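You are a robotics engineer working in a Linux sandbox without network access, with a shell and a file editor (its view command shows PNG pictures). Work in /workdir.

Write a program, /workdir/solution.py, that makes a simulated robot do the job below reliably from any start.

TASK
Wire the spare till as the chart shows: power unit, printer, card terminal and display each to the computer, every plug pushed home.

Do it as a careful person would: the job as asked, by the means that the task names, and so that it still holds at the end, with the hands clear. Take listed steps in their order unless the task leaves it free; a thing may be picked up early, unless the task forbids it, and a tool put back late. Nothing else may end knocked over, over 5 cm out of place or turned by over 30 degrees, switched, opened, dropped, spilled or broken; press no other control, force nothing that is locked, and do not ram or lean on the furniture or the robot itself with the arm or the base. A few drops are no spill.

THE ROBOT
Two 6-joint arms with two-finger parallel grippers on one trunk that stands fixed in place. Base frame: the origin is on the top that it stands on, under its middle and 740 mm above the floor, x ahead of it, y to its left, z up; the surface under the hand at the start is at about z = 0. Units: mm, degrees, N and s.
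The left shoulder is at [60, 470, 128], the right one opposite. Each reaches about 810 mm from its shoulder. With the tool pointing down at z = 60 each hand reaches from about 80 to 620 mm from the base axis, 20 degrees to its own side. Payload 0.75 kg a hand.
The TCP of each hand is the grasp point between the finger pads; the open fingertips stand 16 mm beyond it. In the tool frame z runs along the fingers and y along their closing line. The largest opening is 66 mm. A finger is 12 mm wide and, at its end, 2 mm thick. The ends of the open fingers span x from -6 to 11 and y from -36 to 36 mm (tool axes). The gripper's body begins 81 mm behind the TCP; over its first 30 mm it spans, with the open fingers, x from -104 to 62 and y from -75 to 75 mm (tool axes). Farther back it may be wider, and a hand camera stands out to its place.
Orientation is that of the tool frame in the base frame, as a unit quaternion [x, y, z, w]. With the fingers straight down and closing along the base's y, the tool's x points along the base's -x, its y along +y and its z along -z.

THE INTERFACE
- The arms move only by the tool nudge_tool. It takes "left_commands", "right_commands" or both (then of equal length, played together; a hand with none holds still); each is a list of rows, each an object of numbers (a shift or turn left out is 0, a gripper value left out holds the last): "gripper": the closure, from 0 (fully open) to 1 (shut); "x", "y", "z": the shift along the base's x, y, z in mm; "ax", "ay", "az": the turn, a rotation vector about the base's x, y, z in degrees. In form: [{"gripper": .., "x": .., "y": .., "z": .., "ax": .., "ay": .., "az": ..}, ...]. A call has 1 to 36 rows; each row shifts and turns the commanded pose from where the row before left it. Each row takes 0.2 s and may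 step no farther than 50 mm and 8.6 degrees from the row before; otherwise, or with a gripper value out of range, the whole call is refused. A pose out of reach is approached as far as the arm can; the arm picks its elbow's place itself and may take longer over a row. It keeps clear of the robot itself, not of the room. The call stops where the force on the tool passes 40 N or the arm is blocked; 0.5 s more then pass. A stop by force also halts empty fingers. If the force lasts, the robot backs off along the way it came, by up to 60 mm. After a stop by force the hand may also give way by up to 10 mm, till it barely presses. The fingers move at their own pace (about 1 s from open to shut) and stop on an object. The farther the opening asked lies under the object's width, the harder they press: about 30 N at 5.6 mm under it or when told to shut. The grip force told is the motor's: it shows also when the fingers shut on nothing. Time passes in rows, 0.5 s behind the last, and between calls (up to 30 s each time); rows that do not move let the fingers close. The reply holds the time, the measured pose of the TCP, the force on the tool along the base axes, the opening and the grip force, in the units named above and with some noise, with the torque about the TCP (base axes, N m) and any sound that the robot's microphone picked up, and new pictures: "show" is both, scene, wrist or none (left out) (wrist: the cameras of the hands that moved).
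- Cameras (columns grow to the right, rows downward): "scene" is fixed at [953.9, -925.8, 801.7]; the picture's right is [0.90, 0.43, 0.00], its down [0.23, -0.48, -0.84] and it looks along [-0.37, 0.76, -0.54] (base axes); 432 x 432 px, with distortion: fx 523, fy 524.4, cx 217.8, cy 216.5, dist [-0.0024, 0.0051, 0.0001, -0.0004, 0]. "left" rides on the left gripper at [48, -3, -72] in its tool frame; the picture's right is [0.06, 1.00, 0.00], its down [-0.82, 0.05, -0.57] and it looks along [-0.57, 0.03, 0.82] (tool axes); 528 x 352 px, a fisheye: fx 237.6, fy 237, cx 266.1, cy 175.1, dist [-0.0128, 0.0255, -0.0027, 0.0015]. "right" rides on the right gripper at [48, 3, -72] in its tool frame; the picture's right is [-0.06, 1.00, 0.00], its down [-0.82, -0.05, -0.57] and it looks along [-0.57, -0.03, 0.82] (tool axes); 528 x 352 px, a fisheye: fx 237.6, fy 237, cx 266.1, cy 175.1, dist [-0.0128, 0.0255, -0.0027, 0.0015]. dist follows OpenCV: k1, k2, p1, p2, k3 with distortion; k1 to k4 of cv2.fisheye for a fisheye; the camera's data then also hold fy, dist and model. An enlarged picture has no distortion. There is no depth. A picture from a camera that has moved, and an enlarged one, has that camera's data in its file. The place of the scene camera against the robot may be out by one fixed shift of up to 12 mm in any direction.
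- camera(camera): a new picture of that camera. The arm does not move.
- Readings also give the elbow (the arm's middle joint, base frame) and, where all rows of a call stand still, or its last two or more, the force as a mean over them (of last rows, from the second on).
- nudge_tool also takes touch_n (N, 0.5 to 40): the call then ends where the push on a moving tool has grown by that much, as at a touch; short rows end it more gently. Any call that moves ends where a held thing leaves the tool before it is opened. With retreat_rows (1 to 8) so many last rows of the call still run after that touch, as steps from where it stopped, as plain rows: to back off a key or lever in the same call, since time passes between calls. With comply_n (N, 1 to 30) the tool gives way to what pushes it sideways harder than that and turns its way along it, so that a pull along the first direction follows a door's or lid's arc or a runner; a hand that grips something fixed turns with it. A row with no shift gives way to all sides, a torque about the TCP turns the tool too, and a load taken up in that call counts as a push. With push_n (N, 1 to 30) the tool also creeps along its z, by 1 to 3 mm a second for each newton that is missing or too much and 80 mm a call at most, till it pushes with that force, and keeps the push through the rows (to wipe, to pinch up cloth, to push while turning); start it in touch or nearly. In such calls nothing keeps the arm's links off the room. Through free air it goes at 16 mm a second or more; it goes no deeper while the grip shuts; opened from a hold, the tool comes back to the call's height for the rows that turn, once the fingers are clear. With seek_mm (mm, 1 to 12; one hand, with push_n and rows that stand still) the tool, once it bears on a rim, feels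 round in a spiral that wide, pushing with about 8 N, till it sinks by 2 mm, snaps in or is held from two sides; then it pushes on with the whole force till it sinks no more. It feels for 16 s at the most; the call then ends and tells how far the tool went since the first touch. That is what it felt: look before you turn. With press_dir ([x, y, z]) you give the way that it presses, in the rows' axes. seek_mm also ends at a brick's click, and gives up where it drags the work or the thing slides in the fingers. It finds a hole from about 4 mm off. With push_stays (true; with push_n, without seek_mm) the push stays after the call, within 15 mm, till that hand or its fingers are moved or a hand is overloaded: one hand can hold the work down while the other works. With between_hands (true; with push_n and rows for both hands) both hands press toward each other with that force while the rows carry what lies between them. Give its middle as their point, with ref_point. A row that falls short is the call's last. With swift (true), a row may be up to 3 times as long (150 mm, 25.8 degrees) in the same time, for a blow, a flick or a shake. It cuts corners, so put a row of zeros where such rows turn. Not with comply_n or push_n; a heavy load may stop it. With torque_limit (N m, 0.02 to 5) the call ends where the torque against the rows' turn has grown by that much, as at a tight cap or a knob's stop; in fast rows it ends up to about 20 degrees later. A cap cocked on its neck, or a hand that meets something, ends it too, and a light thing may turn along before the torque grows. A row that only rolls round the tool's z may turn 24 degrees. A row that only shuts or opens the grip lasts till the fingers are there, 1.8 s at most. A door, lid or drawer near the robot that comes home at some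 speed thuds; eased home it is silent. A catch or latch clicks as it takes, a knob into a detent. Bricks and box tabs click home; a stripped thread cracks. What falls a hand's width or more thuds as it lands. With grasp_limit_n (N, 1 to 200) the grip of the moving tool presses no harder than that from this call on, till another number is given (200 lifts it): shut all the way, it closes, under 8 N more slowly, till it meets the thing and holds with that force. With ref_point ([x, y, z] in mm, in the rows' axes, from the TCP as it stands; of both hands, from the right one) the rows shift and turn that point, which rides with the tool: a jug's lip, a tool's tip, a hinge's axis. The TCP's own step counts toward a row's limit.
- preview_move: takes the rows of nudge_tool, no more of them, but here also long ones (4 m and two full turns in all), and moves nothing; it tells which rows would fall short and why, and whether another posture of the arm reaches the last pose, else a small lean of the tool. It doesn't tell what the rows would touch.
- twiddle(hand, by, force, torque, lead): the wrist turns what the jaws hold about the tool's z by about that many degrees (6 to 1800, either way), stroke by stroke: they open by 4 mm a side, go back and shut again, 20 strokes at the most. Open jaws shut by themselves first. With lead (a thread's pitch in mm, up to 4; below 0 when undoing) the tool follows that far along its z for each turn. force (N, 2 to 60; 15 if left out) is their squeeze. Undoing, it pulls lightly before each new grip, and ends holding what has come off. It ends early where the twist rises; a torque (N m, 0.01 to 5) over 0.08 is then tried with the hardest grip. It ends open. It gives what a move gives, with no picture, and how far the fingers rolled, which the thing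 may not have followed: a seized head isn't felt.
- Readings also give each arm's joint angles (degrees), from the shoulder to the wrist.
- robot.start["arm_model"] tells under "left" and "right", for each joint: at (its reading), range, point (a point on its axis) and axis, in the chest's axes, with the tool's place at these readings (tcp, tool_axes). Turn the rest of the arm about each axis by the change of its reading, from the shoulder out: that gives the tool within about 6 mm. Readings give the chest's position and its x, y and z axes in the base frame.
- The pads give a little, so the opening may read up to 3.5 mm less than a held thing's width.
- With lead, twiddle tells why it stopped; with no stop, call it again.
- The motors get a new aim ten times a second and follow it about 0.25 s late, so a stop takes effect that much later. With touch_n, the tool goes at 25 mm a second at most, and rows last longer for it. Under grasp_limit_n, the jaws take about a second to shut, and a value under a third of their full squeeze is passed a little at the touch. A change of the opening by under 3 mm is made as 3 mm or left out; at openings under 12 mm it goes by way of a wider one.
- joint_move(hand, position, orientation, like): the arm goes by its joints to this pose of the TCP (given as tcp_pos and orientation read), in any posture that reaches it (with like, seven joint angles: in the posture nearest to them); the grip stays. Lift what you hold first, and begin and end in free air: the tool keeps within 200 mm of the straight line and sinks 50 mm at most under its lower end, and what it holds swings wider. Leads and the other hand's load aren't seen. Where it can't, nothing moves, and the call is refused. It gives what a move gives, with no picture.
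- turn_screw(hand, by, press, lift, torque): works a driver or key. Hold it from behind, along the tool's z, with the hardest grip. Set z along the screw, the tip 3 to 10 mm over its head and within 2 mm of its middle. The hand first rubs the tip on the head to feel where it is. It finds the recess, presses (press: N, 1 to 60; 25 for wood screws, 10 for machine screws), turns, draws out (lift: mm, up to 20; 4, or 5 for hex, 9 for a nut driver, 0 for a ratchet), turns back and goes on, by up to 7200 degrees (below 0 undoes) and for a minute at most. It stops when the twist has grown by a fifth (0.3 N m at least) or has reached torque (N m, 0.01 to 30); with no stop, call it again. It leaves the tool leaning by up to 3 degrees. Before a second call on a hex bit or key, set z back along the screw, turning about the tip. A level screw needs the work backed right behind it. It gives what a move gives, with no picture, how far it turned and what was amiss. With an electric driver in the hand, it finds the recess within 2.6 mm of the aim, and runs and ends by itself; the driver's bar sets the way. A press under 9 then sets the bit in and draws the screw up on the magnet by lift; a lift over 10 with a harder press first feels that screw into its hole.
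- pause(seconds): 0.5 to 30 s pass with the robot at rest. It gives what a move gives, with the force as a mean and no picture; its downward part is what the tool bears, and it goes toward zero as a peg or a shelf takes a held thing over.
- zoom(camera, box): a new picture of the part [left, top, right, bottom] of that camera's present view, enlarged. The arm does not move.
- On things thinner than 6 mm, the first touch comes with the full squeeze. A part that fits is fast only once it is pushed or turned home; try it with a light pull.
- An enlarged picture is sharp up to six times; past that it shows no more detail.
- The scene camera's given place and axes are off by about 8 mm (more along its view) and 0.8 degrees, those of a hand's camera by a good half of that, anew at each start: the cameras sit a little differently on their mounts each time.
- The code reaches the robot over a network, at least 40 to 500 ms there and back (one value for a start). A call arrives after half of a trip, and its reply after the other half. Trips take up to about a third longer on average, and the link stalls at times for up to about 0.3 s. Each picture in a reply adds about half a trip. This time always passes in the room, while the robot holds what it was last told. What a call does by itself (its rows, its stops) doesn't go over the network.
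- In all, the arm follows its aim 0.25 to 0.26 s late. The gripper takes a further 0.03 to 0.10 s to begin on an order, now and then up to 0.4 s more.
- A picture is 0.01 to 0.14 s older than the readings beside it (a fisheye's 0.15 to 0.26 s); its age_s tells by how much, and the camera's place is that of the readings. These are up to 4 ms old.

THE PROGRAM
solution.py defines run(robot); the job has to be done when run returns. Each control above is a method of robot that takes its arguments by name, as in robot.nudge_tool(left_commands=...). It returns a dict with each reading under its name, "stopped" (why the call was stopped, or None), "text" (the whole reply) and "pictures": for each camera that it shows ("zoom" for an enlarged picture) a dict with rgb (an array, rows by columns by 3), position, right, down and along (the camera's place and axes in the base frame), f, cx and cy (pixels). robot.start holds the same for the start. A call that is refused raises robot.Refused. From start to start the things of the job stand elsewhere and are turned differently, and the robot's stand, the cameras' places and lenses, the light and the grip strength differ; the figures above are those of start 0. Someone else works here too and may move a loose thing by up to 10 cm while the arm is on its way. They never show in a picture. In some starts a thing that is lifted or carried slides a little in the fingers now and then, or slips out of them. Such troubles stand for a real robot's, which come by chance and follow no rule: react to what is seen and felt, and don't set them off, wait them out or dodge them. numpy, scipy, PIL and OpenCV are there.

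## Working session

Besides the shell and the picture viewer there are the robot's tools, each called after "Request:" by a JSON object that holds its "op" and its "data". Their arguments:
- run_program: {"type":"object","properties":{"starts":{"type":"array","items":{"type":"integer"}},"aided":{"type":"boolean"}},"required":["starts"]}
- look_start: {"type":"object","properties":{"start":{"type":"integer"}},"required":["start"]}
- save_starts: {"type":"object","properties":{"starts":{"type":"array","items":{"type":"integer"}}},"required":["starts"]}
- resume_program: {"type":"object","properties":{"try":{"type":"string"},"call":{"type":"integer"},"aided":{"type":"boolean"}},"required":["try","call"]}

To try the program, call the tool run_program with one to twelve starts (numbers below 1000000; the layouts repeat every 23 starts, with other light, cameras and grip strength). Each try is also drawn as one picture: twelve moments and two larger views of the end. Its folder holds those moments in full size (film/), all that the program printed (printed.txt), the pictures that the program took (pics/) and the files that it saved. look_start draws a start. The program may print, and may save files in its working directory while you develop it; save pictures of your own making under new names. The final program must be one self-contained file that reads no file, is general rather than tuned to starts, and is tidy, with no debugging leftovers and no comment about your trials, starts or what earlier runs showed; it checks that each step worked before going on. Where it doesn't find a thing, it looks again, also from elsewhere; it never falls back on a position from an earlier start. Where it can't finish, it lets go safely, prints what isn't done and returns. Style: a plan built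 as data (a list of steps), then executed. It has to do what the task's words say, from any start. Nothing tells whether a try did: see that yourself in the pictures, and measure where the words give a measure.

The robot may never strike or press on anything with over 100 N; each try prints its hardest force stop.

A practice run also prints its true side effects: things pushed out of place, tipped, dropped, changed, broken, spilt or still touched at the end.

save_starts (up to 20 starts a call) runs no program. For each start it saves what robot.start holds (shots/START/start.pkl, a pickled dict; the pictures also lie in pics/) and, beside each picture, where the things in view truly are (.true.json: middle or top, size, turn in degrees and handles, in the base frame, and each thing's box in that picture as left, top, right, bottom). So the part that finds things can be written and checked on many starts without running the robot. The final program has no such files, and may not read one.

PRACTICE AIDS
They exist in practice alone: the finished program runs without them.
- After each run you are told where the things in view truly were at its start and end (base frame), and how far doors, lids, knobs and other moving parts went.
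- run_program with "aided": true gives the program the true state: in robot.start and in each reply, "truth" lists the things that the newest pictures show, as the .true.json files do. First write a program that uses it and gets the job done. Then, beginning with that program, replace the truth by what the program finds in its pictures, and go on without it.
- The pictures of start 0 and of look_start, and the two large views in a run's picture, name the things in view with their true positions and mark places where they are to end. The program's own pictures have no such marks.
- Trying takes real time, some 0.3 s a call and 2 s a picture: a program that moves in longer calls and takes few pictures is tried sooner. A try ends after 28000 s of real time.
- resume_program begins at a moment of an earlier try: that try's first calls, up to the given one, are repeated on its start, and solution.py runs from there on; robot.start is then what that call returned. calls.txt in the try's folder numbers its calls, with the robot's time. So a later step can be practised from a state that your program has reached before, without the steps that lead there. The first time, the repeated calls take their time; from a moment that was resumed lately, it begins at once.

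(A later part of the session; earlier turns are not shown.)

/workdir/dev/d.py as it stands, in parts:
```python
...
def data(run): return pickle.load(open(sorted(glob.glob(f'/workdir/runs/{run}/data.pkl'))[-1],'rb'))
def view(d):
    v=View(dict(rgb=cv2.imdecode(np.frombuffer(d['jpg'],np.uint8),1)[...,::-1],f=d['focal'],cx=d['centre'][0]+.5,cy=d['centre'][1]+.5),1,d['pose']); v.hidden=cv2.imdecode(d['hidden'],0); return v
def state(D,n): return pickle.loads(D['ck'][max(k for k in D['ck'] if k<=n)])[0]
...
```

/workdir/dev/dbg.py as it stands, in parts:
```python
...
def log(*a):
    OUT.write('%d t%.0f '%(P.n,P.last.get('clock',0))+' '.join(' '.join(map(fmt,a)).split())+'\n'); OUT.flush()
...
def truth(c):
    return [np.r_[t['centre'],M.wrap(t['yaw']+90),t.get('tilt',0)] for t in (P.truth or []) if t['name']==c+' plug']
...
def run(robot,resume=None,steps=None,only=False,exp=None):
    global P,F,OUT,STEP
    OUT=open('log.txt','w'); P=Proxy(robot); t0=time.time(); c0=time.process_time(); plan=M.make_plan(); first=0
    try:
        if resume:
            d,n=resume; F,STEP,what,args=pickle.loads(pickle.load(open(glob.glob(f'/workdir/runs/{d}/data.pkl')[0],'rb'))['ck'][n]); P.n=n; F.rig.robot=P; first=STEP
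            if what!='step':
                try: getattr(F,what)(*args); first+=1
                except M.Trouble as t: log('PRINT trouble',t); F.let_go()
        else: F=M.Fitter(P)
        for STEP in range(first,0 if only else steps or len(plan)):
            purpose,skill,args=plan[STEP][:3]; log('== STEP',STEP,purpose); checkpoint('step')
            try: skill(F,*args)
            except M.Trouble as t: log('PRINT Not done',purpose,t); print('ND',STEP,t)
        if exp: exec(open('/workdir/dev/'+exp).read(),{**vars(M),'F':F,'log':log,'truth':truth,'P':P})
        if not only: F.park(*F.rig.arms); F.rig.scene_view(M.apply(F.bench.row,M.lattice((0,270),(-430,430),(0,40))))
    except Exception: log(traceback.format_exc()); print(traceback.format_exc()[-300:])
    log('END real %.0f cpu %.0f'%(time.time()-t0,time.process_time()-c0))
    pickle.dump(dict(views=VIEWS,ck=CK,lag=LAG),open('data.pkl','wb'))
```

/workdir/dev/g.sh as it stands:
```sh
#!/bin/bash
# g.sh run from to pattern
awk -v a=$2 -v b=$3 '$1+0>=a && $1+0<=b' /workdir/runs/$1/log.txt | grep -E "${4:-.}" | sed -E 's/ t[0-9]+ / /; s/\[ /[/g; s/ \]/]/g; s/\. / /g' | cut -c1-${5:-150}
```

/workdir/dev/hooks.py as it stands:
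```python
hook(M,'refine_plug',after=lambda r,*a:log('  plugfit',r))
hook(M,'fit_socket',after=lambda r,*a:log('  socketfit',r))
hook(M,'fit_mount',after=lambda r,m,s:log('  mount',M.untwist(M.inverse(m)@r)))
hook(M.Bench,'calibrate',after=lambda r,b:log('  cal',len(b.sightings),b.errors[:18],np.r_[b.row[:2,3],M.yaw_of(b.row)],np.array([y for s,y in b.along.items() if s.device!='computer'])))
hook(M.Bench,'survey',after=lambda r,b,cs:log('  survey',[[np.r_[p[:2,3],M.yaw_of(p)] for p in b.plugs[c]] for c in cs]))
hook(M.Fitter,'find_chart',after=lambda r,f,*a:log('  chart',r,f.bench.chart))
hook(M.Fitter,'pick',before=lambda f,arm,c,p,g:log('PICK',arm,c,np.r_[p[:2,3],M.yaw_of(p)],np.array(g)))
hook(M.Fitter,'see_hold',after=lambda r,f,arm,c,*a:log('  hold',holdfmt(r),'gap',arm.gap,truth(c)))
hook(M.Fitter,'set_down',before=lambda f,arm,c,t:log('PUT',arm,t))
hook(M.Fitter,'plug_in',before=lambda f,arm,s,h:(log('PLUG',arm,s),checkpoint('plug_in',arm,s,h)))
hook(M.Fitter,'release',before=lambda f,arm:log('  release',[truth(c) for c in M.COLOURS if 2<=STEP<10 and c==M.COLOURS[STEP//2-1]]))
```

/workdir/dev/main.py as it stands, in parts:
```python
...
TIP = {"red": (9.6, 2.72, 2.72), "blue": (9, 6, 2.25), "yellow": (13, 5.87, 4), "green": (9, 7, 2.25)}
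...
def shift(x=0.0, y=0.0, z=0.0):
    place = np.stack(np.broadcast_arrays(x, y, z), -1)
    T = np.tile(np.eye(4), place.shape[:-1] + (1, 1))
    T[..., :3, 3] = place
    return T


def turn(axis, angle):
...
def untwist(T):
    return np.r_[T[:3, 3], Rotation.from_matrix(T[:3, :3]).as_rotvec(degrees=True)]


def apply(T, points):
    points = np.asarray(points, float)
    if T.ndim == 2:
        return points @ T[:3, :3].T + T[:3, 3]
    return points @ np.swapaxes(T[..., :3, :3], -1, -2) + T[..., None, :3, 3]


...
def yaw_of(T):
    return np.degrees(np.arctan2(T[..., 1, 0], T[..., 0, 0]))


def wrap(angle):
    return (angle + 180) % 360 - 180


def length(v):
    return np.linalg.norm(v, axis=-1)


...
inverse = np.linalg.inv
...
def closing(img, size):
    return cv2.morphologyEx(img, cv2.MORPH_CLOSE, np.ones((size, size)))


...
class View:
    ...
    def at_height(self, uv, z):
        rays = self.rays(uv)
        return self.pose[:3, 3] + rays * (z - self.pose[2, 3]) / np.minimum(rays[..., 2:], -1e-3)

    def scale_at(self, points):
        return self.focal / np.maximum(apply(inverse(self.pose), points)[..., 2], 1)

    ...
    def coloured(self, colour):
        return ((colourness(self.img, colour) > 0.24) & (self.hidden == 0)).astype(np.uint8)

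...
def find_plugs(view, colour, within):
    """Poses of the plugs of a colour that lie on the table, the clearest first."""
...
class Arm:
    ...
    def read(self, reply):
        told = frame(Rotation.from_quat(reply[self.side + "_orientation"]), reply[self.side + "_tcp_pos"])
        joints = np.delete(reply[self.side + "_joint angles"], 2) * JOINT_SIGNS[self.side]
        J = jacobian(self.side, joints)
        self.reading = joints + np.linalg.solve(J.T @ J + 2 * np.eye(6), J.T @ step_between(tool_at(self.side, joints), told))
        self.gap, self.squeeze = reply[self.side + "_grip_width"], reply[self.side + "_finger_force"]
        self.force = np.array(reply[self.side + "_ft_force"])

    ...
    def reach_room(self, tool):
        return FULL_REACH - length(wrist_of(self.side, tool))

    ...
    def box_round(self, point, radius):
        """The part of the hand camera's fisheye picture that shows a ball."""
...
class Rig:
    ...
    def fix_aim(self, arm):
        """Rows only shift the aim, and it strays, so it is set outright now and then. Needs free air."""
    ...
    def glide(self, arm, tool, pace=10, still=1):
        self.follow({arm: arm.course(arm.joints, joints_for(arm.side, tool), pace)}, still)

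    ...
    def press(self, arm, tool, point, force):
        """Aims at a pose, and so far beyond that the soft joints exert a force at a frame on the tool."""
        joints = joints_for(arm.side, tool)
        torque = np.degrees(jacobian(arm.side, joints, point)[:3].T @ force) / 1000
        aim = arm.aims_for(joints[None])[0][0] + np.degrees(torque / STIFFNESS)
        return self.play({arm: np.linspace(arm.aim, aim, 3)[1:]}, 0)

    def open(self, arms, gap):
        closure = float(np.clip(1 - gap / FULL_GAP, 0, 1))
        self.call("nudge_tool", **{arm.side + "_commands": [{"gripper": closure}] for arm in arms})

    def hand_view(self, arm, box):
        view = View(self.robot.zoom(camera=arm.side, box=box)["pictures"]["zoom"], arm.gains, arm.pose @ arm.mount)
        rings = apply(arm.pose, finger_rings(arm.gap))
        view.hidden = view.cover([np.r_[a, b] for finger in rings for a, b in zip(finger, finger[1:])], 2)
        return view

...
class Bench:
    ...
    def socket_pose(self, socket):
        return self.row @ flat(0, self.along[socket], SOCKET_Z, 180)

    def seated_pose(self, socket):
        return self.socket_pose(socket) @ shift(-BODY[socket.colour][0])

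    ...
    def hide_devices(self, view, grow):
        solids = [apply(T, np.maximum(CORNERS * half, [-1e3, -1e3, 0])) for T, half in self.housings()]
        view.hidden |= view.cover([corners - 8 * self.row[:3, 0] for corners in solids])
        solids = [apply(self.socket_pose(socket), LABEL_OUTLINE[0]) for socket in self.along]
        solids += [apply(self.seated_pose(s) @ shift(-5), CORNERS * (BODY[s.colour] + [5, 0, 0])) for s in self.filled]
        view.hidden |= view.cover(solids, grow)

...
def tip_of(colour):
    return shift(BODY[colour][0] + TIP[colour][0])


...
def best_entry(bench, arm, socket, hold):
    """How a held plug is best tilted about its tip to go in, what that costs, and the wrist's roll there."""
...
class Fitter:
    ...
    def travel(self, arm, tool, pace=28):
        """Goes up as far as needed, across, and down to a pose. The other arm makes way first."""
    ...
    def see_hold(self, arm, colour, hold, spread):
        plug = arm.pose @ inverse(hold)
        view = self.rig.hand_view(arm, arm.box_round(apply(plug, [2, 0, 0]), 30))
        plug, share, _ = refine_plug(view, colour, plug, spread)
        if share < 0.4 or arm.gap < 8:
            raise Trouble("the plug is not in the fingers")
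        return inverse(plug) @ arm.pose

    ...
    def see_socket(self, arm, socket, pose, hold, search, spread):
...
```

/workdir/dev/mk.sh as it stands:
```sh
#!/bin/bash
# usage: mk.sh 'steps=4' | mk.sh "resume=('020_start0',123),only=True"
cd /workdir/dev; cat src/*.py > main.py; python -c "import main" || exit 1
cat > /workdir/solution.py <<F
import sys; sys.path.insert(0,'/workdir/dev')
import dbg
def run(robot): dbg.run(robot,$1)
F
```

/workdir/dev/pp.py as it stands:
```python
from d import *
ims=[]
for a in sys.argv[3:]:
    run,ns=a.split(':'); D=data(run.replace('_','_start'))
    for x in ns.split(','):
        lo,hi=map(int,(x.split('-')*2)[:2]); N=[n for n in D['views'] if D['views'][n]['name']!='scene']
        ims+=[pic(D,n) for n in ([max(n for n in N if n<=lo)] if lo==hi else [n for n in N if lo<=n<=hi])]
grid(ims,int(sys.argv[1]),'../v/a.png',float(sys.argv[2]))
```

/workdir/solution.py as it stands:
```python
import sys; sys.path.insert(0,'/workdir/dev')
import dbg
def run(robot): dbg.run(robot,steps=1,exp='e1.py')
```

View /workdir/v/a.png

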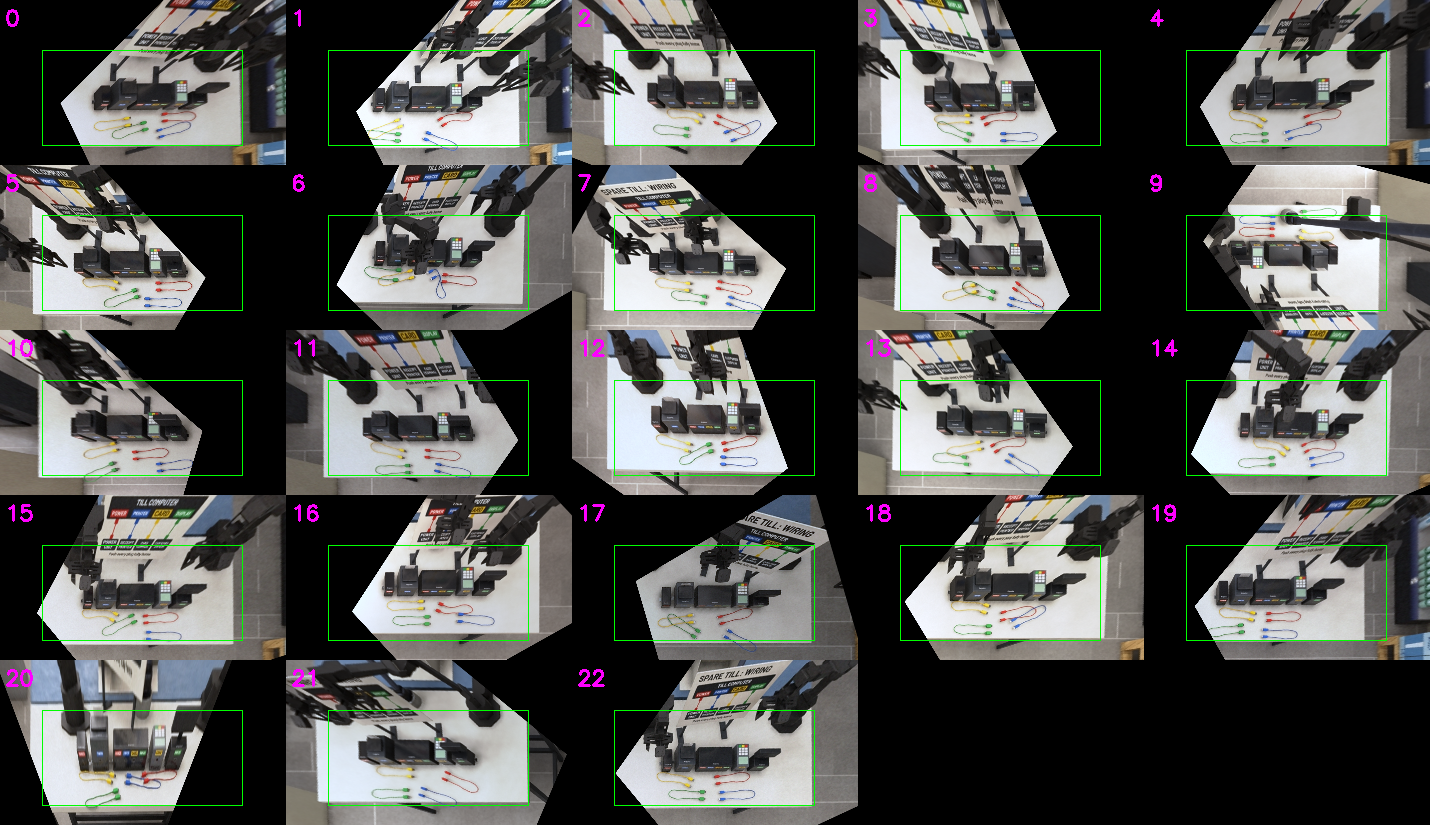

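```bash
cd /workdir/dev; cat > tmp.py <<'E'
from d import *
for r,n,c,p in (('022_start2',81,'red',(525,10.7,6)),('022_start3',111,'red',(482,-173,6)),('022_start16',725,'yellow',(411,-97.6,6))):
    D=data(r); F=state(D,n); v=view(D['views'][n]);F.bench.hide_devices(v,12)
    print([np.r_[q[:2,3],yaw_of(q)] for q in find_plugs(v,c,lambda P:length(P-p)<30)], [np.r_[q[:2,3],yaw_of(q)] for q in find_plugs(v,c,lambda P:length(P-p)<90)])
    mask=closing(v.coloured(c),3); vv,u=np.nonzero(mask); pl=v.at_height(np.stack([u,vv],1),6); t=cv2.distanceTransform(mask,cv2.DIST_L2,5)[vv,u]/v.scale_at(pl); print(t.max(),pl[t.argmax()],v.img[vv[t.argmax()],u[t.argmax()]],mask.sum())
E
python tmp.py; for a in "19 92 125" "19 216 250" "19 264 295" "2 238 270" "0 165 195"; do set -- $a; ./g.sh 022_start$1 $2 $3 'push|!' 130; done
```

```text
[array([ 516.16,    7.38, -112.13])] [array([ 516.16,    7.38, -112.13])]
8.783552954688975 [475.31  19.09   6.  ] [211.  72.  67.] 20395
[array([ 450.73, -156.75,  -77.15]), array([ 479.31, -174.87, -133.55])] [array([ 450.73, -156.75,  -77.11]), array([ 479.31, -174.87, -133.55])]
9.672977214935203 [ 450.37 -155.64    6.  ] [154.  41.  35.] 20262
[] []
9.118065778918478 [409.27 -98.53   6.  ] [213. 186.  47.] 13723
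104 push 0 [2.2 -0.1 -0.3 -10 0.1 0.2] [0.1 -0.4 0.7]
105 push 3 [3.5 -0 -0.4 -10.1 0 -0.2] [3.2 -0.3 1.5]
106 push 3 [3.6 0 -0.5 -10.2 0.3 -0.1] [2.8 -0.6 0.4]
107 push 8 [4.5 0 -0.4 -10.1 0.5 -0.2] [6.1 0.6 0.1]
108 push 13 [5.3 0 -0.3 -10.1 0.8 -0.2] [11 0.9 2.]
109 push 18 [5.9 0 -0.2 -10 1 0.] [22.4 -0.1 3.1]
110 push 23 [6.3 -0 -0.3 -9.9 1.4 -0.] [25.4 0.3 1.3]
111 push 28 [6.4 0.1 -0.6 -9.8 1.6 0.] [26.5 0.1 -0.9]
112 ! stopped in row 2 (right hand): the force on the tool passed its limit at 40 N (the readings are from after the stop); the co
112 push 33 [6.8 0.2 -0.1 -9.8 1.9 0.2] [-11.1 -0.3 0.5]
228 push 0 [2 0.9 0.1 0.1 0.2 0.1] [0.7 -1 1.1]
229 push 3 [3.8 0.6 0.1 -0.1 0.2 -0.] [4 0.2 1.3]
230 push 3 [4.1 0.5 0.1 -0.2 0.5 -0.1] [5.5 0.8 2.2]
231 push 8 [5.4 0.4 0.1 -0.2 0.7 -0.3] [8.1 -0.2 2.4]
232 push 8 [5.7 0.4 0 -0.3 1.1 -0.3] [8.3 0.5 1.9]
233 push 13 [7.4 0.5 0.1 -0.3 1.2 -0.4] [8.8 -0.9 0.]
234 ! snap
234 push 13 [10.1 0.2 -0.1 -0.3 1.1 -0.5] [8 -1.8 0.3] snap
235 push 13 [10.8 0.2 -0.2 -0.6 1.4 -0.3] [16.2 1.3 1.5] snap
236 push 18 [10.8 0.2 -0.1 -0.6 1.7 -0.3] [22.9 0.6 1.8] snap
284 push 0 [2.7 0.4 -0.2 -0.2 0.3 0.1] [0.2 -0.2 -0.2]
285 push 0 [2.8 0.5 -0.4 -0.2 0.5 -0.6] [0.3 -0.1 -5.1]
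286 push 3 [3.2 0.5 -0.3 -0.2 0.4 -0.5] [-11.1 -8.5 -1.9]
287 push 8 [4.2 0 -0.1 -0.7 0.7 -0.6] [11.3 3.2 -0.1]
288 push 13 [5.6 -0 -0.1 -1 1 -1.] [14.4 1 0.1]
289 push 13 [5.6 -0 -0.1 -1.2 1.2 -1.1] [14 -0.4 1.1]
290 push 18 [5.8 -0 -0.2 -1.7 1.8 -1.3] [21.5 1.2 1.2]
291 push 23 [6 0.1 -0.3 -2.1 2.3 -1.3] [24 0.6 0.7]
292 push 28 [6.2 0.1 -0.1 -2.5 2.6 -1.4] [28.7 1.2 0.9]
293 ! stopped in row 2 (right hand): the force on the tool passed its limit at 40 N (the readings are from after the stop); the co
293 push 33 [6.2 -0.2 -0.2 -2.9 3 -1.8] [-12.9 -7.5 1.8]
250 push 0 [0.8 1 0.3 -0.1 0.2 -0.1] [3.6 0.2 0.6]
251 push 3 [1 0.8 0.4 -0.1 0.3 -0.4] [-1.9 -4.3 1.]
252 push 6 [3.8 0 -0.1 -0 -0.2 -0.1] [0.7 -2.5 -3.9]
253 push 6 [5.3 0.1 -0.1 -0.1 0.1 -0.3] [11.8 3 2.2]
254 push 6 [5.5 0.1 -0.1 -0.4 0.5 -0.5] [10.8 2.5 1.5]
255 push 11 [5.4 0 -0.2 -0.5 0.8 -0.7] [14.9 0.6 2.4]
256 push 16 [5.4 0 -0.3 -0.7 1.3 -1.] [17.6 -0.5 0.9]
257 push 21 [5.4 0.1 -0.4 -0.8 1.8 -1.3] [21.4 1.5 2.9]
258 push 26 [5.5 0 -0.5 -0.9 2.1 -1.6] [27.5 -0.6 0.8]
259 ! snap
259 push 31 [9.6 -0.4 -0.9 -1 1.7 -1.8] [21.7 -1.9 2.5] snap
181 push 0 [2.7 -0.5 0.6 0.2 0.2 -0.1] [2.2 0.1 -0.5]
182 push 0 [3.1 -0.4 0.6 0.1 0.5 -0.2] [3 0.2 1.]
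183 push 5 [4.3 -0.6 0.4 0.2 0.7 -0.7] [5.7 -0.2 2.9]
184 push 5 [4.5 -0.7 0.3 0.2 0.8 -0.9] [7.3 1.2 1.2]
185 push 10 [5.6 -0.6 0.4 0.2 1.2 -1.3] [12.2 1 -0.6]
186 push 15 [6 -0.7 0.4 0.1 1.4 -1.6] [16.5 -1.3 0.7]
187 push 20 [6.3 -0.5 0.4 0 1.7 -2.1] [21.4 -0.7 2.2]
188 push 25 [7 -0.9 0.3 -0.3 2.2 -2.4] [26.1 0.8 0.7]
189 push 30 [7.4 -1.1 0.4 -0.5 2.7 -2.8] [31.8 1.6 3.]
```

```bash
cd /workdir/dev; cat > tmp.py <<'E'
import re,numpy as np
num=lambda s:[float(x) for x in re.findall(r'-?\d+\.?\d*',s)]
for r in (0,2,3,7,16,19):
    L=open(f'../runs/022_start{r}/log.txt').read().split('\n'); o=None
    for l in L:
        if ' plugfit' in l: fit=num(l.split('plugfit')[1])
        if ' PLUG ' in l: o=f'{r} {l.split()[0]} {l.split("PLUG")[1]}'; snap=None
        if o and ' hold ' in l:
            h=num(l.split('hold')[1]); T=np.reshape(h[7:],(-1,5)); t=T[np.argmin(np.linalg.norm(T[:,:3]-fit[:3],axis=1))] if len(T) else None; H=f' hold {h[0]},{h[2]},{h[3]} fit p{fit[4]} y{fit[5]%360:.1f} true {None if t is None else (t[4]-90,t[3]%360)}'.replace('np.float64','')
        if o and ' push ' in l:
            p=num(l.split('push')[1]); snap=snap or ('snap' in l and p[0])
        if o and ' release' in l: print(o,H,'snap',snap,'max',p[0]); o=None
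E
python tmp.py; python pp.py 4 .6 022_0:180,192 022_19:103,115,283,296 022_2:249,262
```

```text
0 165  right (red power unit)  hold -9.4,-1.2,-2.6 fit p0.6 y180.6 true ((0.0), (180.0)) snap False max 30.0
0 241  right (red computer)  hold -9.3,-2.8,-4.7 fit p0.5 y180.0 true ((0.0), (180.0)) snap 28.0 max 28.0
0 316  right (blue printer)  hold -7.5,1.0,-19.8 fit p0.8 y179.8 true ((0.0), (180.0)) snap 16.0 max 16.0
0 585  left (green display)  hold -9.7,-0.3,2.1 fit p0.1 y180.1 true ((-2.0), (180.0)) snap 16.0 max 21.0
0 651  left (green computer)  hold -9.0,0.4,-6.5 fit p1.0 y179.7 true ((-3.0), (180.0)) snap 13.0 max 18.0
0 721  left (yellow card terminal)  hold -9.6,-2.4,-2.0 fit p0.8 y180.0 true ((-1.0), (180.0)) snap 23.0 max 23.0
2 238  right (blue printer)  hold -8.4,-2.9,-12.5 fit p0.5 y179.7 true ((-2.0), (180.0)) snap 31.0 max 31.0
2 318  right (blue computer)  hold -8.4,0.5,1.6 fit p0.8 y179.4 true ((-5.0), (180.0)) snap False max 29.0
2 746  left (green computer)  hold -8.8,-0.6,6.3 fit p1.0 y180.1 true ((-3.0), (181.0)) snap False max 9.0
2 823  left (yellow card terminal)  hold -9.5,-0.1,1.8 fit p0.7 y179.6 true ((-1.0), (180.0)) snap 21.0 max 21.0
2 909  right (yellow computer)  hold -10.7,0.6,1.0 fit p7.2 y179.5 true ((-7.0), (179.0)) snap 18.0 max 18.0
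3 166  right (red power unit)  hold -9.8,-0.9,0.8 fit p2.2 y179.6 true ((-3.0), (180.0)) snap 23.0 max 23.0
3 596  right (green computer)  hold -11.7,0.4,5.6 fit p2.0 y179.6 true ((-4.0), (180.0)) snap False max 24.0
3 729  left (yellow card terminal)  hold -9.1,-0.7,1.8 fit p-1.5 y179.5 true ((0.0), (180.0)) snap 15.0 max 15.0
3 882  right (yellow computer)  hold -9.3,-1.6,-0.9 fit p-2.2 y179.5 true ((0.0), (179.0)) snap False max 30.0
7 449  right (red computer)  hold -9.5,2.6,-3.3 fit p-0.6 y179.9 true ((0.0), (180.0)) snap 20.0 max 20.0
7 595  left (green display)  hold -9.0,-0.6,1.0 fit p1.6 y179.7 true ((-3.0), (180.0)) snap 16.0 max 16.0
7 641  left (green computer)  hold -11.2,0.1,7.5 fit p0.9 y180.3 true ((-2.0), (180.0)) snap 21.0 max 21.0
16 117  right (red power unit)  hold -9.5,1.7,2.6 fit p1.7 y180.6 true ((-3.0), (181.0)) snap False max 33.0
16 191  right (red computer)  hold -14.5,1.3,0.8 fit p-0.9 y180.4 true ((0.0), (180.0)) snap False max 28.0
16 267  right (blue printer)  hold -9.1,0.7,-7.9 fit p1.9 y181.3 true ((-2.0), (181.0)) snap 28.0 max 33.0
16 348  right (blue computer)  hold -9.0,-3.4,-6.8 fit p1.1 y181.1 true ((-2.0), (180.0)) snap 9.0 max 9.0
16 455  left (green display)  hold -9.7,-0.5,4.0 fit p-0.7 y180.5 true ((-3.0), (180.0)) snap 16.0 max 16.0
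19 92  right (red power unit)  hold -9.5,4.6,6.0 fit p-0.2 y180.1 true ((-4.0), (180.0)) snap False max 33.0
19 139  right (red computer)  hold -8.6,-1.0,-8.8 fit p0.7 y180.3 true ((0.0), (180.0)) snap 26.0 max 26.0
19 216  right (blue printer)  hold -9.0,0.7,-12.5 fit p0.7 y180.5 true ((0.0), (180.0)) snap 13.0 max 18.0
19 264  right (blue computer)  hold -10.4,1.3,2.3 fit p0.9 y180.5 true ((-3.0), (180.0)) snap False max 33.0
19 348  left (green display)  hold -9.6,-0.4,2.9 fit p-0.3 y180.2 true ((-2.0), (180.0)) snap 22.0 max 22.0
19 422  right (green computer)  hold -8.7,-0.2,2.0 fit p0.8 y180.7 true ((-3.0), (180.0)) snap False max 9.0
19 469  right (green computer)  hold -9.5,0.4,1.9 fit p1.0 y180.4 true ((-3.0), (180.0)) snap 24.0 max 24.0
19 819  right (yellow computer)  hold -8.5,-0.6,-3.2 fit p1.1 y180.3 true ((-1.0), (180.0)) snap 20.0 max 20.0
```

View /workdir/v/a.png

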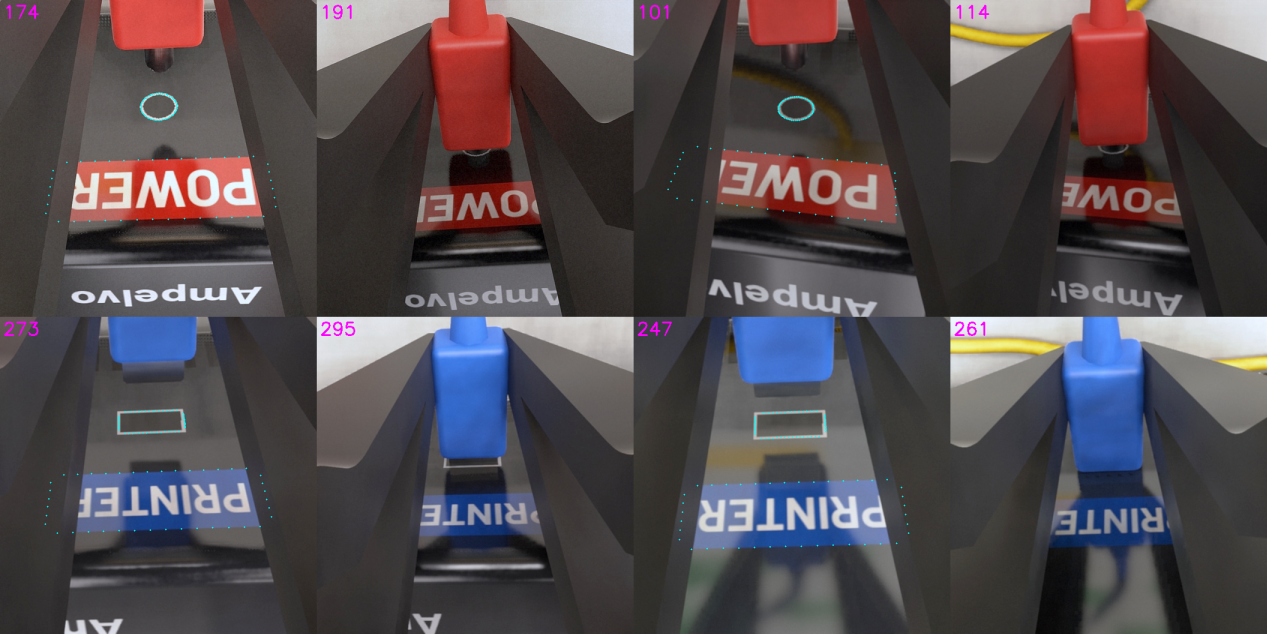

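```bash
cd /workdir/dev; cat > e2.py <<'E'
import dbg
rig,bench=F.rig,F.bench; arm,socket,hold=dbg.ARGS; colour=socket.colour
pose, deep = bench.socket_pose(socket), TIP[colour][0]
def tip(): return inverse(hold) @ tip_of(colour)
def tool(depth):
    pitches = turn(Y, np.arange(0, 15, 0.25))
    tools = pose @ shift(depth) @ pitches @ best_entry(bench, arm, socket, hold)[1] @ inverse(tip())
    return tools[np.minimum(arm.reach_room(tools), 1.5).argmax()]
F.travel(arm, shift(z=15) @ tool(-24), 16)
def approach():
    global hold,pose
    for depth, search, spread in ((-23, 12, (8, 8, 8, .3, .3, .3)), (-16, 4, (3, 3, 3, .1, .1, .1)), (-10, 3, (2, 2, 2, .05, .05, .05))):
        rig.glide(arm, tool(depth), 5)
        if depth < -15: hold = F.see_hold(arm, colour, hold, (2, .5, 2, .5, 4, .5))
        pose = F.see_socket(arm, socket, pose, hold, search, spread)
    for depth in (-6, -3, -1, -9, -6, -3, -1, -9, -5, -2):
        rig.glide(arm, tool(depth), 5)
        miss = untwist(inverse(pose) @ arm.pose @ tip())
        if miss[0] > -4.5 and np.abs(miss[1:3]).max() < 0.6: break
def trial(name,seq):
    log('TRIAL',name); approach(); drag=arm.force; rig.sounds=''; tilt=best_entry(bench, arm, socket, hold)[1]
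    for k,(f,p,y) in enumerate(seq):
        here=(inverse(pose)@arm.pose@tip())[:3,3]
        goal=pose@shift(max(here[0],1)+1.5,*(here[1:]*(here[0]>3)))@turn(Y,p)@turn(Z,y)@tilt@inverse(tip())
        st=rig.press(arm,goal,tip(),f*pose[:3,0]); 
        if k%2==1: rig.hand_view(arm, arm.box_round(apply(pose, [-12, 0, 5]), 34))
        log('push',f,p,y,untwist(inverse(pose)@arm.pose@tip()),(drag-arm.force)@pose[:3,:3],rig.sounds,[t for t in truth(colour) if length(t[:3]-pose[:3,3])<50] if k%2 else '')
        if st or rig.sounds: break
    rig.sounds=''
    for f in (0,5,10,15,20,25,30):
        st=rig.press(arm,tool((inverse(pose)@arm.pose@tip())[0,3]-2),tip(),-f*pose[:3,0]); m=untwist(inverse(pose)@arm.pose@tip()); log('pull',f,m,(drag-arm.force)@pose[:3,:3],rig.sounds)
        if m[0]<2 or st: break
    rig.glide(arm,tool(-20),4); rig.fix_aim(arm)
Fs=(0,3,6,8,10,12,14,16,18,20,22,24,26,28)
for p in (-3,0,-6,2):
    trial(p,[(f,p*min(k/2,1),0) for k,f in enumerate(Fs)])
E
python - <<'E'
s=open('dbg.py').read()
s=s.replace("            if what!='step':","            globals()['ARGS']=args\n            if what!='step' and not exp:")
open('dbg.py','w').write(s)
E
./mk.sh "resume=('022_start19',92),only=True,exp='e2.py'"
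```

```text
(no output)
```

Request:
{"op": "resume_program", "data": {"try": "022_start19", "call": 92, "aided": true}}

```text
start 19: the program ran to its end; ended at 252 s after 142 calls; force stops 0; side effects: spare red lead a is still touched; picture: runs/024_start19/film.png
truly, at the start (base frame, mm): red lead middle [504.0, 1.0, 3.0]; red plug middle [531.0, -128.0, 6.0], turned -179.0 degrees; red plug middle [483.0, -129.0, 6.0], turned -179.0 degrees; blue lead middle [626.0, -25.0, 3.0]; blue plug middle [644.0, -156.0, 6.0], turned 177.0 degrees; blue plug middle [596.0, -154.0, 6.0], turned 177.0 degrees; yellow lead middle [479.0, -373.0, 3.0]; yellow plug middle [525.0, -250.0, 6.0], turned -15.0 degrees; yellow plug middle [479.0, -238.0, 6.0], turned -15.0 degrees; green lead middle [602.0, -451.0, 3.0]; green plug middle [611.0, -319.0, 6.0], turned 7.0 degrees; green plug middle [563.0, -325.0, 6.0], turned 7.0 degrees; wiring chart middle [191.0, -36.0, 210.0], turned 95.0 degrees
truly, at the end (base frame, mm): red lead middle [586.0, -313.0, 15.0]; red plug middle [472.0, -459.0, 38.0], turned 90.0 degrees; red plug middle [496.0, -144.0, 6.0], turned 61.0 degrees; blue lead middle [637.0, -113.0, 3.0]; blue plug middle [588.0, -236.0, 6.0], turned 151.0 degrees; blue plug middle [575.0, -224.0, 6.0], turned 157.0 degrees; yellow lead middle [479.0, -373.0, 3.0]; yellow plug middle [525.0, -250.0, 6.0], turned -15.0 degrees; yellow plug middle [479.0, -238.0, 6.0], turned -15.0 degrees; green lead middle [601.0, -451.0, 3.0]; green plug middle [609.0, -319.0, 6.0], turned 5.0 degrees; green plug middle [563.0, -325.0, 6.0], turned 7.0 degrees
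```

```bash
cd /workdir/dev; r=$(ls ../runs | tail -1); ./g.sh $r 0 900 'TRIAL|push|pull|!|hold|Trace' 150 | cut -c1-140
```

```text
93 TRIAL -3
95 hold [-9.5 0 4.4 5.5 -0 -0.1] gap 14.70 ([471 -462 37 -180 91.] [481 -141 6 153 89.])
98 hold [-9.5 0.1 4.5 5.8 -0.3 0.1] gap 14.70 ([469 -462 39 -180 86.] [481 -141 6 153 89.])
104 push 0 -0.00 0 [2.4 -0.3 -0.4 -9.8 0.2 -0.] [1.9 -0.1 0.8]
106 push 3 -1.50 0 [4.1 -0 -0.1 -9.8 -1.6 -0.2] [-10 2.1 1.6] ([448 -460 38 -180 87.])
107 push 6 -3.00 0 [4.8 -0.1 -0.1 -9.9 -2.7 -0.2] [-5.5 1.5 -0.3]
109 push 8 -3 0 [6.2 -0 -0.2 -9.9 -2.9 -0.2] [12.7 0.9 4.9] ([446 -460 37 -180 88.])
110 push 10 -3 0 [6.6 0 -0.2 -9.8 -2.7 -0.3] [11.6 0.6 2.4]
112 push 12 -3 0 [6.8 -0.1 -0.3 -9.9 -2.7 0.1] [14.5 0.3 0.8] ([445 -460 37 -180 88.])
113 push 14 -3 0 [8.3 0.2 -0.2 -9.9 -2.8 0.1] [17 1 3.5]
114 ! snap
115 push 16 -3 0 [10.5 -0.1 -0.4 -9.9 -3.1 0.] [15.5 0.9 1.4] snap ([441 -460 37 -180 88.])
116 pull 0 [10.7 -0.2 -0.8 -9.9 -0.5 0.2] [-0.4 1.3 2.]
117 pull 5 [10.7 -0.3 -0.7 -10 -0.4 0.1] [-16.3 1.8 4.8]
118 pull 10 [10.7 -0.4 -0.7 -10 -0.4 0.1] [-20.3 1.5 1.4]
119 pull 15 [10.7 -0.4 -0.7 -10 -0.4 0.1] [-27.3 0.2 2.]
120 pull 20 [10.6 -0.4 -0.7 -10 -0.4 0.1] [-33 0.4 2.6]
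121 pull 25 [10.6 -0.5 -0.7 -10 -0.4 0.1] [-36.4 0.6 2.9]
122 ! pop
122 pull 30 [2.3 0 0.5 -10 1.6 -0.3] [-17 1.6 9.5] pop
124 TRIAL 0
126 hold [-9.8 0 4.3 2.5 -0.2 -0.] gap 14.70 ([475 -461 39 -180 84.] [481 -141 6 152 90.])
129 hold [-9.8 0.1 4.4 2.9 -0.2 -0.] gap 14.70 ([469 -461 39 -180 87.] [481 -141 6 152 90.])
139 push 0 0.00 0 [2.3 -0 0.7 -9.9 0.1 0.] [0.4 -0.1 0.6]
141 push 3 0.00 0 [3.5 -0.1 0.8 -10 0.3 0.2] [1.9 1.2 1.2] ([448 -460 39 -179 84.])
142 push 6 0.00 0 [4.8 0.2 0.6 -10.1 0.2 0.4] [8.6 0.8 3.7]
144 push 8 0 0 [4.9 0.2 0.6 -10 0.4 0.3] [14.6 1.4 5.3] ([447 -460 39 -179 84.])
145 push 10 0 0 [4.9 0.2 0.6 -10.1 0.4 0.2] [4.7 1.9 4.3]
147 push 12 0 0 [4.9 0.2 0.6 -10.1 0.4 0.2] [7.8 1.4 2.4] ([447 -460 39 -180 84.])
148 push 14 0 0 [5.4 0.2 1.1 -10 0.2 0.3] [11.1 0.8 2.9]
150 push 16 0 0 [5.9 0.5 1.7 -10 0.4 0.2] [20.8 -0.1 4.7] ([446 -460 39 -179 82.])
151 push 18 0 0 [6 0.5 1.8 -10 0.4 0.2] [22.7 0.1 0.]
153 push 20 0 0 [6.1 0.4 1.8 -9.9 0.4 -0.1] [21.7 0.6 0.7] ([446 -461 39 -180 82.])
154 push 22 0 0 [6.1 0.5 1.8 -9.9 0.3 -0.2] [19.9 1.3 -0.2]
156 push 24 0 0 [6.7 0.5 2.1 -10 0.2 -0.1] [17.9 2.1 4.4] ([445 -461 39 -180 81.])
157 push 26 0 0 [6.8 0.7 2.3 -10 0.2 0.] [27.6 0.7 5.]
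159 push 28 0 0 [7.4 0.8 3.3 -10 0.2 0.3] [29.9 1.3 4.] ([445 -461 40 -180 79.])
160 pull 0 [6.7 0.3 0.7 -10.1 -0.1 0.2] [-20.5 1.5 -7.6]
161 pull 5 [5.7 -0.1 0.8 -10.1 -0.2 0.] [-20.3 -0.2 -5.2]
162 pull 10 [-5.5 -1.4 2.4 -10.2 1.9 -0.2] [-11.2 1.6 -1.1]
164 TRIAL -6
166 hold [-8.9 0 4.1 -0.2 0.3 -0.4] gap 14.70 ([475 -461 38 -180 84.] [481 -141 6 152 90.])
169 hold [-8.9 0 3.9 -0.3 -0 -0.3] gap 14.70 ([468 -460 38 -180 87.] [481 -141 6 152 90.])
175 push 0 -0.00 0 [1.7 0.4 0.1 -9.9 0 0.1] [0.1 0.9 0.8]
177 push 3 -3.00 0 [3.5 0.5 0.2 -10.3 -3.2 0.] [-12.3 1.9 -0.9] ([448 -460 36 -180 90.])
178 push 6 -6.00 0 [4.1 0.3 0.5 -10.3 -5.8 -0.3] [-7.6 2.3 0.2]
180 push 8 -6 0 [4.4 0.4 0.4 -10.2 -5.9 -0.2] [7.7 1.6 2.4] ([447 -460 35 179 92.])
181 push 10 -6 0 [5.3 0.3 0.3 -10.2 -6 -0.2] [12.1 0.3 2.]
183 push 12 -6 0 [5.7 0.4 0.3 -10.2 -5.6 -0.2] [13.7 0.4 3.3] ([445 -460 35 179 92.])
184 push 14 -6 0 [6.8 0.4 0.5 -10.1 -5.9 -0.1] [8.8 0.8 4.7]
186 push 16 -6 0 [6.9 0.4 0.4 -10 -5.9 -0.2] [17 0.6 2.8] ([444 -460 35 179 92.])
187 push 18 -6 0 [7.1 0.4 0.4 -10 -5.7 -0.1] [18.1 0.7 2.]
188 ! snap
189 push 20 -6 0 [9.9 0.5 0.5 -10 -6.2 -0.1] [16 0.6 2.4] snap ([441 -460 35 -180 92.])
190 pull 0 [11 0.2 0.2 -10.2 -1 -0.1] [-2.8 0.9 2.2]
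191 pull 5 [10.9 0.2 0.1 -10.2 -0.6 -0.1] [-5.6 -0.2 1.2]
192 pull 10 [10.9 0.2 0.1 -10.2 -0.4 -0.1] [-15 -0.4 -1.1]
193 pull 15 [10.8 0.2 0.1 -10.2 -0.4 0.3] [-28.9 1 -0.6]
194 pull 20 [8 0.2 -0.1 -10.2 -0.1 0.3] [-34 0.4 -3.3]
195 ! pop
195 pull 25 [-14.7 0.2 9.5 -10.2 4 -0.3] [-13.6 1.5 -1.2] pop
197 TRIAL 2
199 hold [-9 0 3.9 -2.4 0.3 -0.2] gap 14.70 ([474 -459 37 -180 86.] [481 -141 6 152 90.])
202 hold [-8.9 0 3.8 -2.3 0 -0.1] gap 14.70 ([468 -460 37 -180 88.] [481 -141 6 152 90.])
209 push 0 0.00 0 [2 0.2 0.1 -9.8 0.2 0.1] [3.7 -0.8 -1.3]
211 push 3 1.00 0 [3.2 0.1 0.3 -9.8 0.9 0.2] [6.5 -1 -0.9] ([448 -460 38 -180 85.])
212 push 6 2.00 0 [4.3 0.3 0.1 -10 2 0.3] [9.7 -0.8 0.4]
214 push 8 2 0 [4.4 0.3 0.1 -10 2.3 0.2] [9.5 -0.7 1.8] ([447 -460 39 -179 84.])
215 push 10 2 0 [4.6 0.4 0.1 -9.9 2.3 -0.] [11.9 0.1 -0.4]
217 push 12 2 0 [4.9 0.1 0.2 -9.9 2.2 0.] [14.1 -0.9 1.9] ([446 -460 39 -180 84.])
218 push 14 2 0 [5 0.1 0.1 -9.9 2.3 0.1] [20 0.4 2.2]
220 push 16 2 0 [5.3 0.2 0.1 -9.9 2.2 0.2] [19.9 -0.3 -0.6] ([446 -460 39 -179 84.])
221 push 18 2 0 [5.4 0.2 0.1 -9.9 2.2 0.2] [22.6 0.1 5.1]
223 push 20 2 0 [5.5 0.3 0.3 -9.9 2.2 0.2] [28.1 -0.4 3.1] ([446 -460 39 -179 84.])
224 push 22 2 0 [5.6 0.3 0.4 -9.9 2.3 0.2] [23.8 -1.4 4.]
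226 push 24 2 0 [6.1 0.4 0.5 -9.9 2.1 0.2] [25.4 -0.1 4.1] ([445 -460 39 -179 83.])
227 push 26 2 0 [6.6 0.5 1.1 -9.8 2.2 0.2] [33.1 -1.4 3.6]
229 push 28 2 0 [6.8 0.5 1.3 -9.8 2.2 0.2] [32.5 -0.3 4.4] ([445 -460 39 -179 81.])
230 pull 0 [6.9 0.3 1.8 -9.7 -0.5 -0.2] [-16 -0.3 -6.2]
231 pull 5 [6.6 0.3 1.4 -9.9 -0.6 -0.2] [-14.7 -1.1 -8.8]
232 pull 10 [1.5 -0 0.2 -10.2 0.8 -0.5] [-7.8 1 -1.9]
```

```bash
cd /workdir/dev; cat > sb.py <<'E'
import re,sys,glob,numpy as np
from d import *
from scipy.optimize import least_squares
num=lambda s:[float(x) for x in re.findall(r'-?\d+\.?\d*',s)]
R=[]
for run in glob.glob('../runs/'+sys.argv[1]):
    D=data(run.split('/')[-1]); put=None
    for l in open(run+'/log.txt'):
        if ' PICK ' in l: c=l.split()[4]; g=num(l.split(c)[1]); put=None
        if ' PUT ' in l: p=num(l.split('PUT')[1]); put=(p[0],p[1],(p[5]+180+g[4])%360)
        if 'PRINT' in l: put=None
        if ' survey' in l and put:
            P=np.reshape(num(l.split('survey')[1]),(-1,3)); b=state(D,int(l.split()[0])).bench; S=[s for s in b.filled if s.colour==c]
            if len(P)+len(S)==2:
                i=length(P[:,:2]-put[:2]).argmin(); o=np.r_[b.seated_pose(S[0])[:2,3],180] if S else P[1-i]
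                if length(P[i,:2]-put[:2])<40 and not(R and abs(R[-1][0]-P[i,0])+abs(R[-1][1]-P[i,1])<6): R.append([*P[i],put[2],*o,len(S)])
            put=None
R=np.array(R); ch=R[:,:2]-R[:,4:6]; c=length(ch); chi=np.degrees(np.arctan2(ch[:,1],ch[:,0]))
def model(x,s):
    sp=np.degrees(np.arcsin(np.clip((c-48)/400,0,1))); nat=chi-90*s+s*x[0]*sp; no=chi-90*s-s*x[0]*sp; nat=nat+x[1]*wrap(R[:,6]-no)*R[:,7]
    return nat+np.clip(wrap(R[:,3]-nat),-x[2],x[2]),nat
def res(x):
    e=np.array([wrap(model(x,s)[0]-R[:,2]) for s in (1,-1)]); return e[np.abs(e).argmin(0),range(len(R))],1-2*np.abs(e).argmin(0)
x=least_squares(lambda x:res(x)[0],[1.35,.3,25],loss='cauchy',f_scale=8).x; e,s=res(x); print(x)
for r in sorted(zip(R[:,7],c,s,chi%360,R[:,3],R[:,2]%360,R[:,6]%360,model(x,s)[1]%360,e)): print(*map(int,r),end=' | ')
E
python sb.py '022*'; echo; ./g.sh 022_start3 0 80 'cal' 250 | sed -E 's/\[[^]]*\]//' ; python pp.py 4 .6 022_2:753,760,767 022_19:428,436,446,476,484
```

```text
[ 1.04 27.15 23.76]
0 0 -1 0 180 141 141 90 -27 | 0 33 1 327 179 225 282 237 -12 | 0 34 1 347 179 181 221 257 51 | 0 62 1 107 119 103 76 19 -60 | 0 65 -1 146 179 197 261 234 13 | 0 111 -1 248 260 263 309 329 41 | 0 113 -1 109 164 137 94 189 28 | 0 126 -1 80 179 160 175 158 18 | 0 128 1 124 104 100 30 46 -30 | 0 132 1 256 179 162 134 179 16 | 0 143 -1 109 179 140 67 185 39 | 0 146 -1 76 106 126 141 152 1 | 0 151 -1 110 179 133 58 185 45 | 0 160 -1 81 175 143 166 154 31 | 0 167 -1 90 220 159 169 162 27 | 0 174 -1 64 125 121 164 135 3 | 0 197 1 112 179 123 21 45 -54 | 0 215 1 266 135 175 180 202 3 | 0 216 -1 69 131 131 178 133 0 | 0 218 -1 84 179 146 161 148 25 | 0 221 1 256 166 183 134 192 -13 | 0 237 1 259 165 170 135 198 4 | 0 237 -1 86 180 142 158 147 28 | 0 253 -1 85 179 138 158 143 28 | 0 258 -1 83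 179 130 154 140 34 | 0 258 -1 84 179 126 155 141 39 | 0 261 -1 83 179 125 157 140 38 | 0 264 -1 82 180 122 154 138 40 | 0 266 -1 84 178 126 157 140 38 | 0 267 -1 85 179 128 157 141 37 | 0 276 1 260 121 150 122 206 32 | 0 295 -1 75 179 148 220 126 1 | 0 320 1 270 150 193 116 225 8 | 0 321 -1 86 180 165 237 131 -10 | 0 325 1 277 164 204 139 233 5 | 0 329 1 266 180 218 125 223 -18 | 0 330 1 277 165 206 140 234 4 | 0 330 1 280 165 218 143 237 -4 | 0 330 1 266 180 219 126 223 -19 | 0 332 1 270 179 222 125 227 -18 | 0 333 1 280 164 206 137 237 7 | 0 334 1 270 180 223 126 228 -18 | 0 335 1 280 164 211 142 238 3 | 0 340 1 282 164 217 144 240 0 | 0 349 -1 86 180 130 237 125 18 | 0 360 -1 81 178 138 237 117 2 | 0 369 -1 81 180 117 236 115 21 | 0 377 1 268 163 211 117 236 1 | 0 378 -1 97 208 164 249 129 -10 | 0 378 1 267 180 224 118 235 -12 | 0 378 1 265 164 194 119 233 15 | 0 386 -1 90 180 132 247 120 11 | 1 55 1 46 184 219 180 250 7 | 1 123 -1 53 107 142 180 100 -35 | 1 127 1 349 165 177 180 236 35 | 1 142 -1 43 179 186 180 266 56 | 1 170 -1 75 105 127 180 46 -57 | 1 202 -1 286 179 197 180 183 -17 | 1 214 1 306 164 199 180 301 78 | 1 214 1 306 164 197 180 311 90 | 1 219 -1 306 164 198 180 312 90 | 1 226 -1 285 166 120 180 101 5 | 1 229 1 287 165 127 180 146 38 | 1 230 1 290 165 121 180 89 -7 | 1 230 1 289 166 120 180 99 2 | 1 234 1 290 166 116 180 95 2 | 1 258 1 284 170 129 180 18 -86 | 1 267 1 278 246 233 180 214 4 | 1 273 1 279 180 198 180 221 0 | 1 296 1 284 182 220 180 197 -38 | 
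16 cal 6  [439.3 -114.1 0.7] [-196.4 181.1 301.6]
20 cal 9  [432.3 -106 0.7] [-195.7 181.2 300.3]
20 cal 9  [432.3 -106 0.7] [-195.7 181.2 300.3]
23 cal 14  [434.1 -101.8 0.8] [-194.4 179.5 297.7]
23 cal 19  [433.9 -101 0.8] [-195.3 179 297.8]
32 cal 20  [433.9 -95.8 0.5] [-195.7 179.1 298.4]
32 cal 27  [440.2 -97.7 1.] [-195 179.1 298.4]
37 cal 29  [433.2 -103.7 0.2] [-198 179.9 299.4 -88.1]
37 cal 33  [433.8 -102.3 0.] [-199.1 180.1 299 -89.1]
40 cal 36  [433.6 -101.9 -0.] [-197.9 180.6 299.4 -86.1]
40 cal 41  [431.4 -102 -0.3] [-197.6 180.4 298.8 -85.7]
49 cal 41  [430.5 -101.6 -0.4] [-196.7 179.9 297.9 -85.3]
49 cal 47  [428.4 -102.2 -0.7] [-196.9 180 297.8 -85.7]
72 cal 47  [428.4 -102.2 -0.7] [-196.9 180 297.8 -85.7]
```

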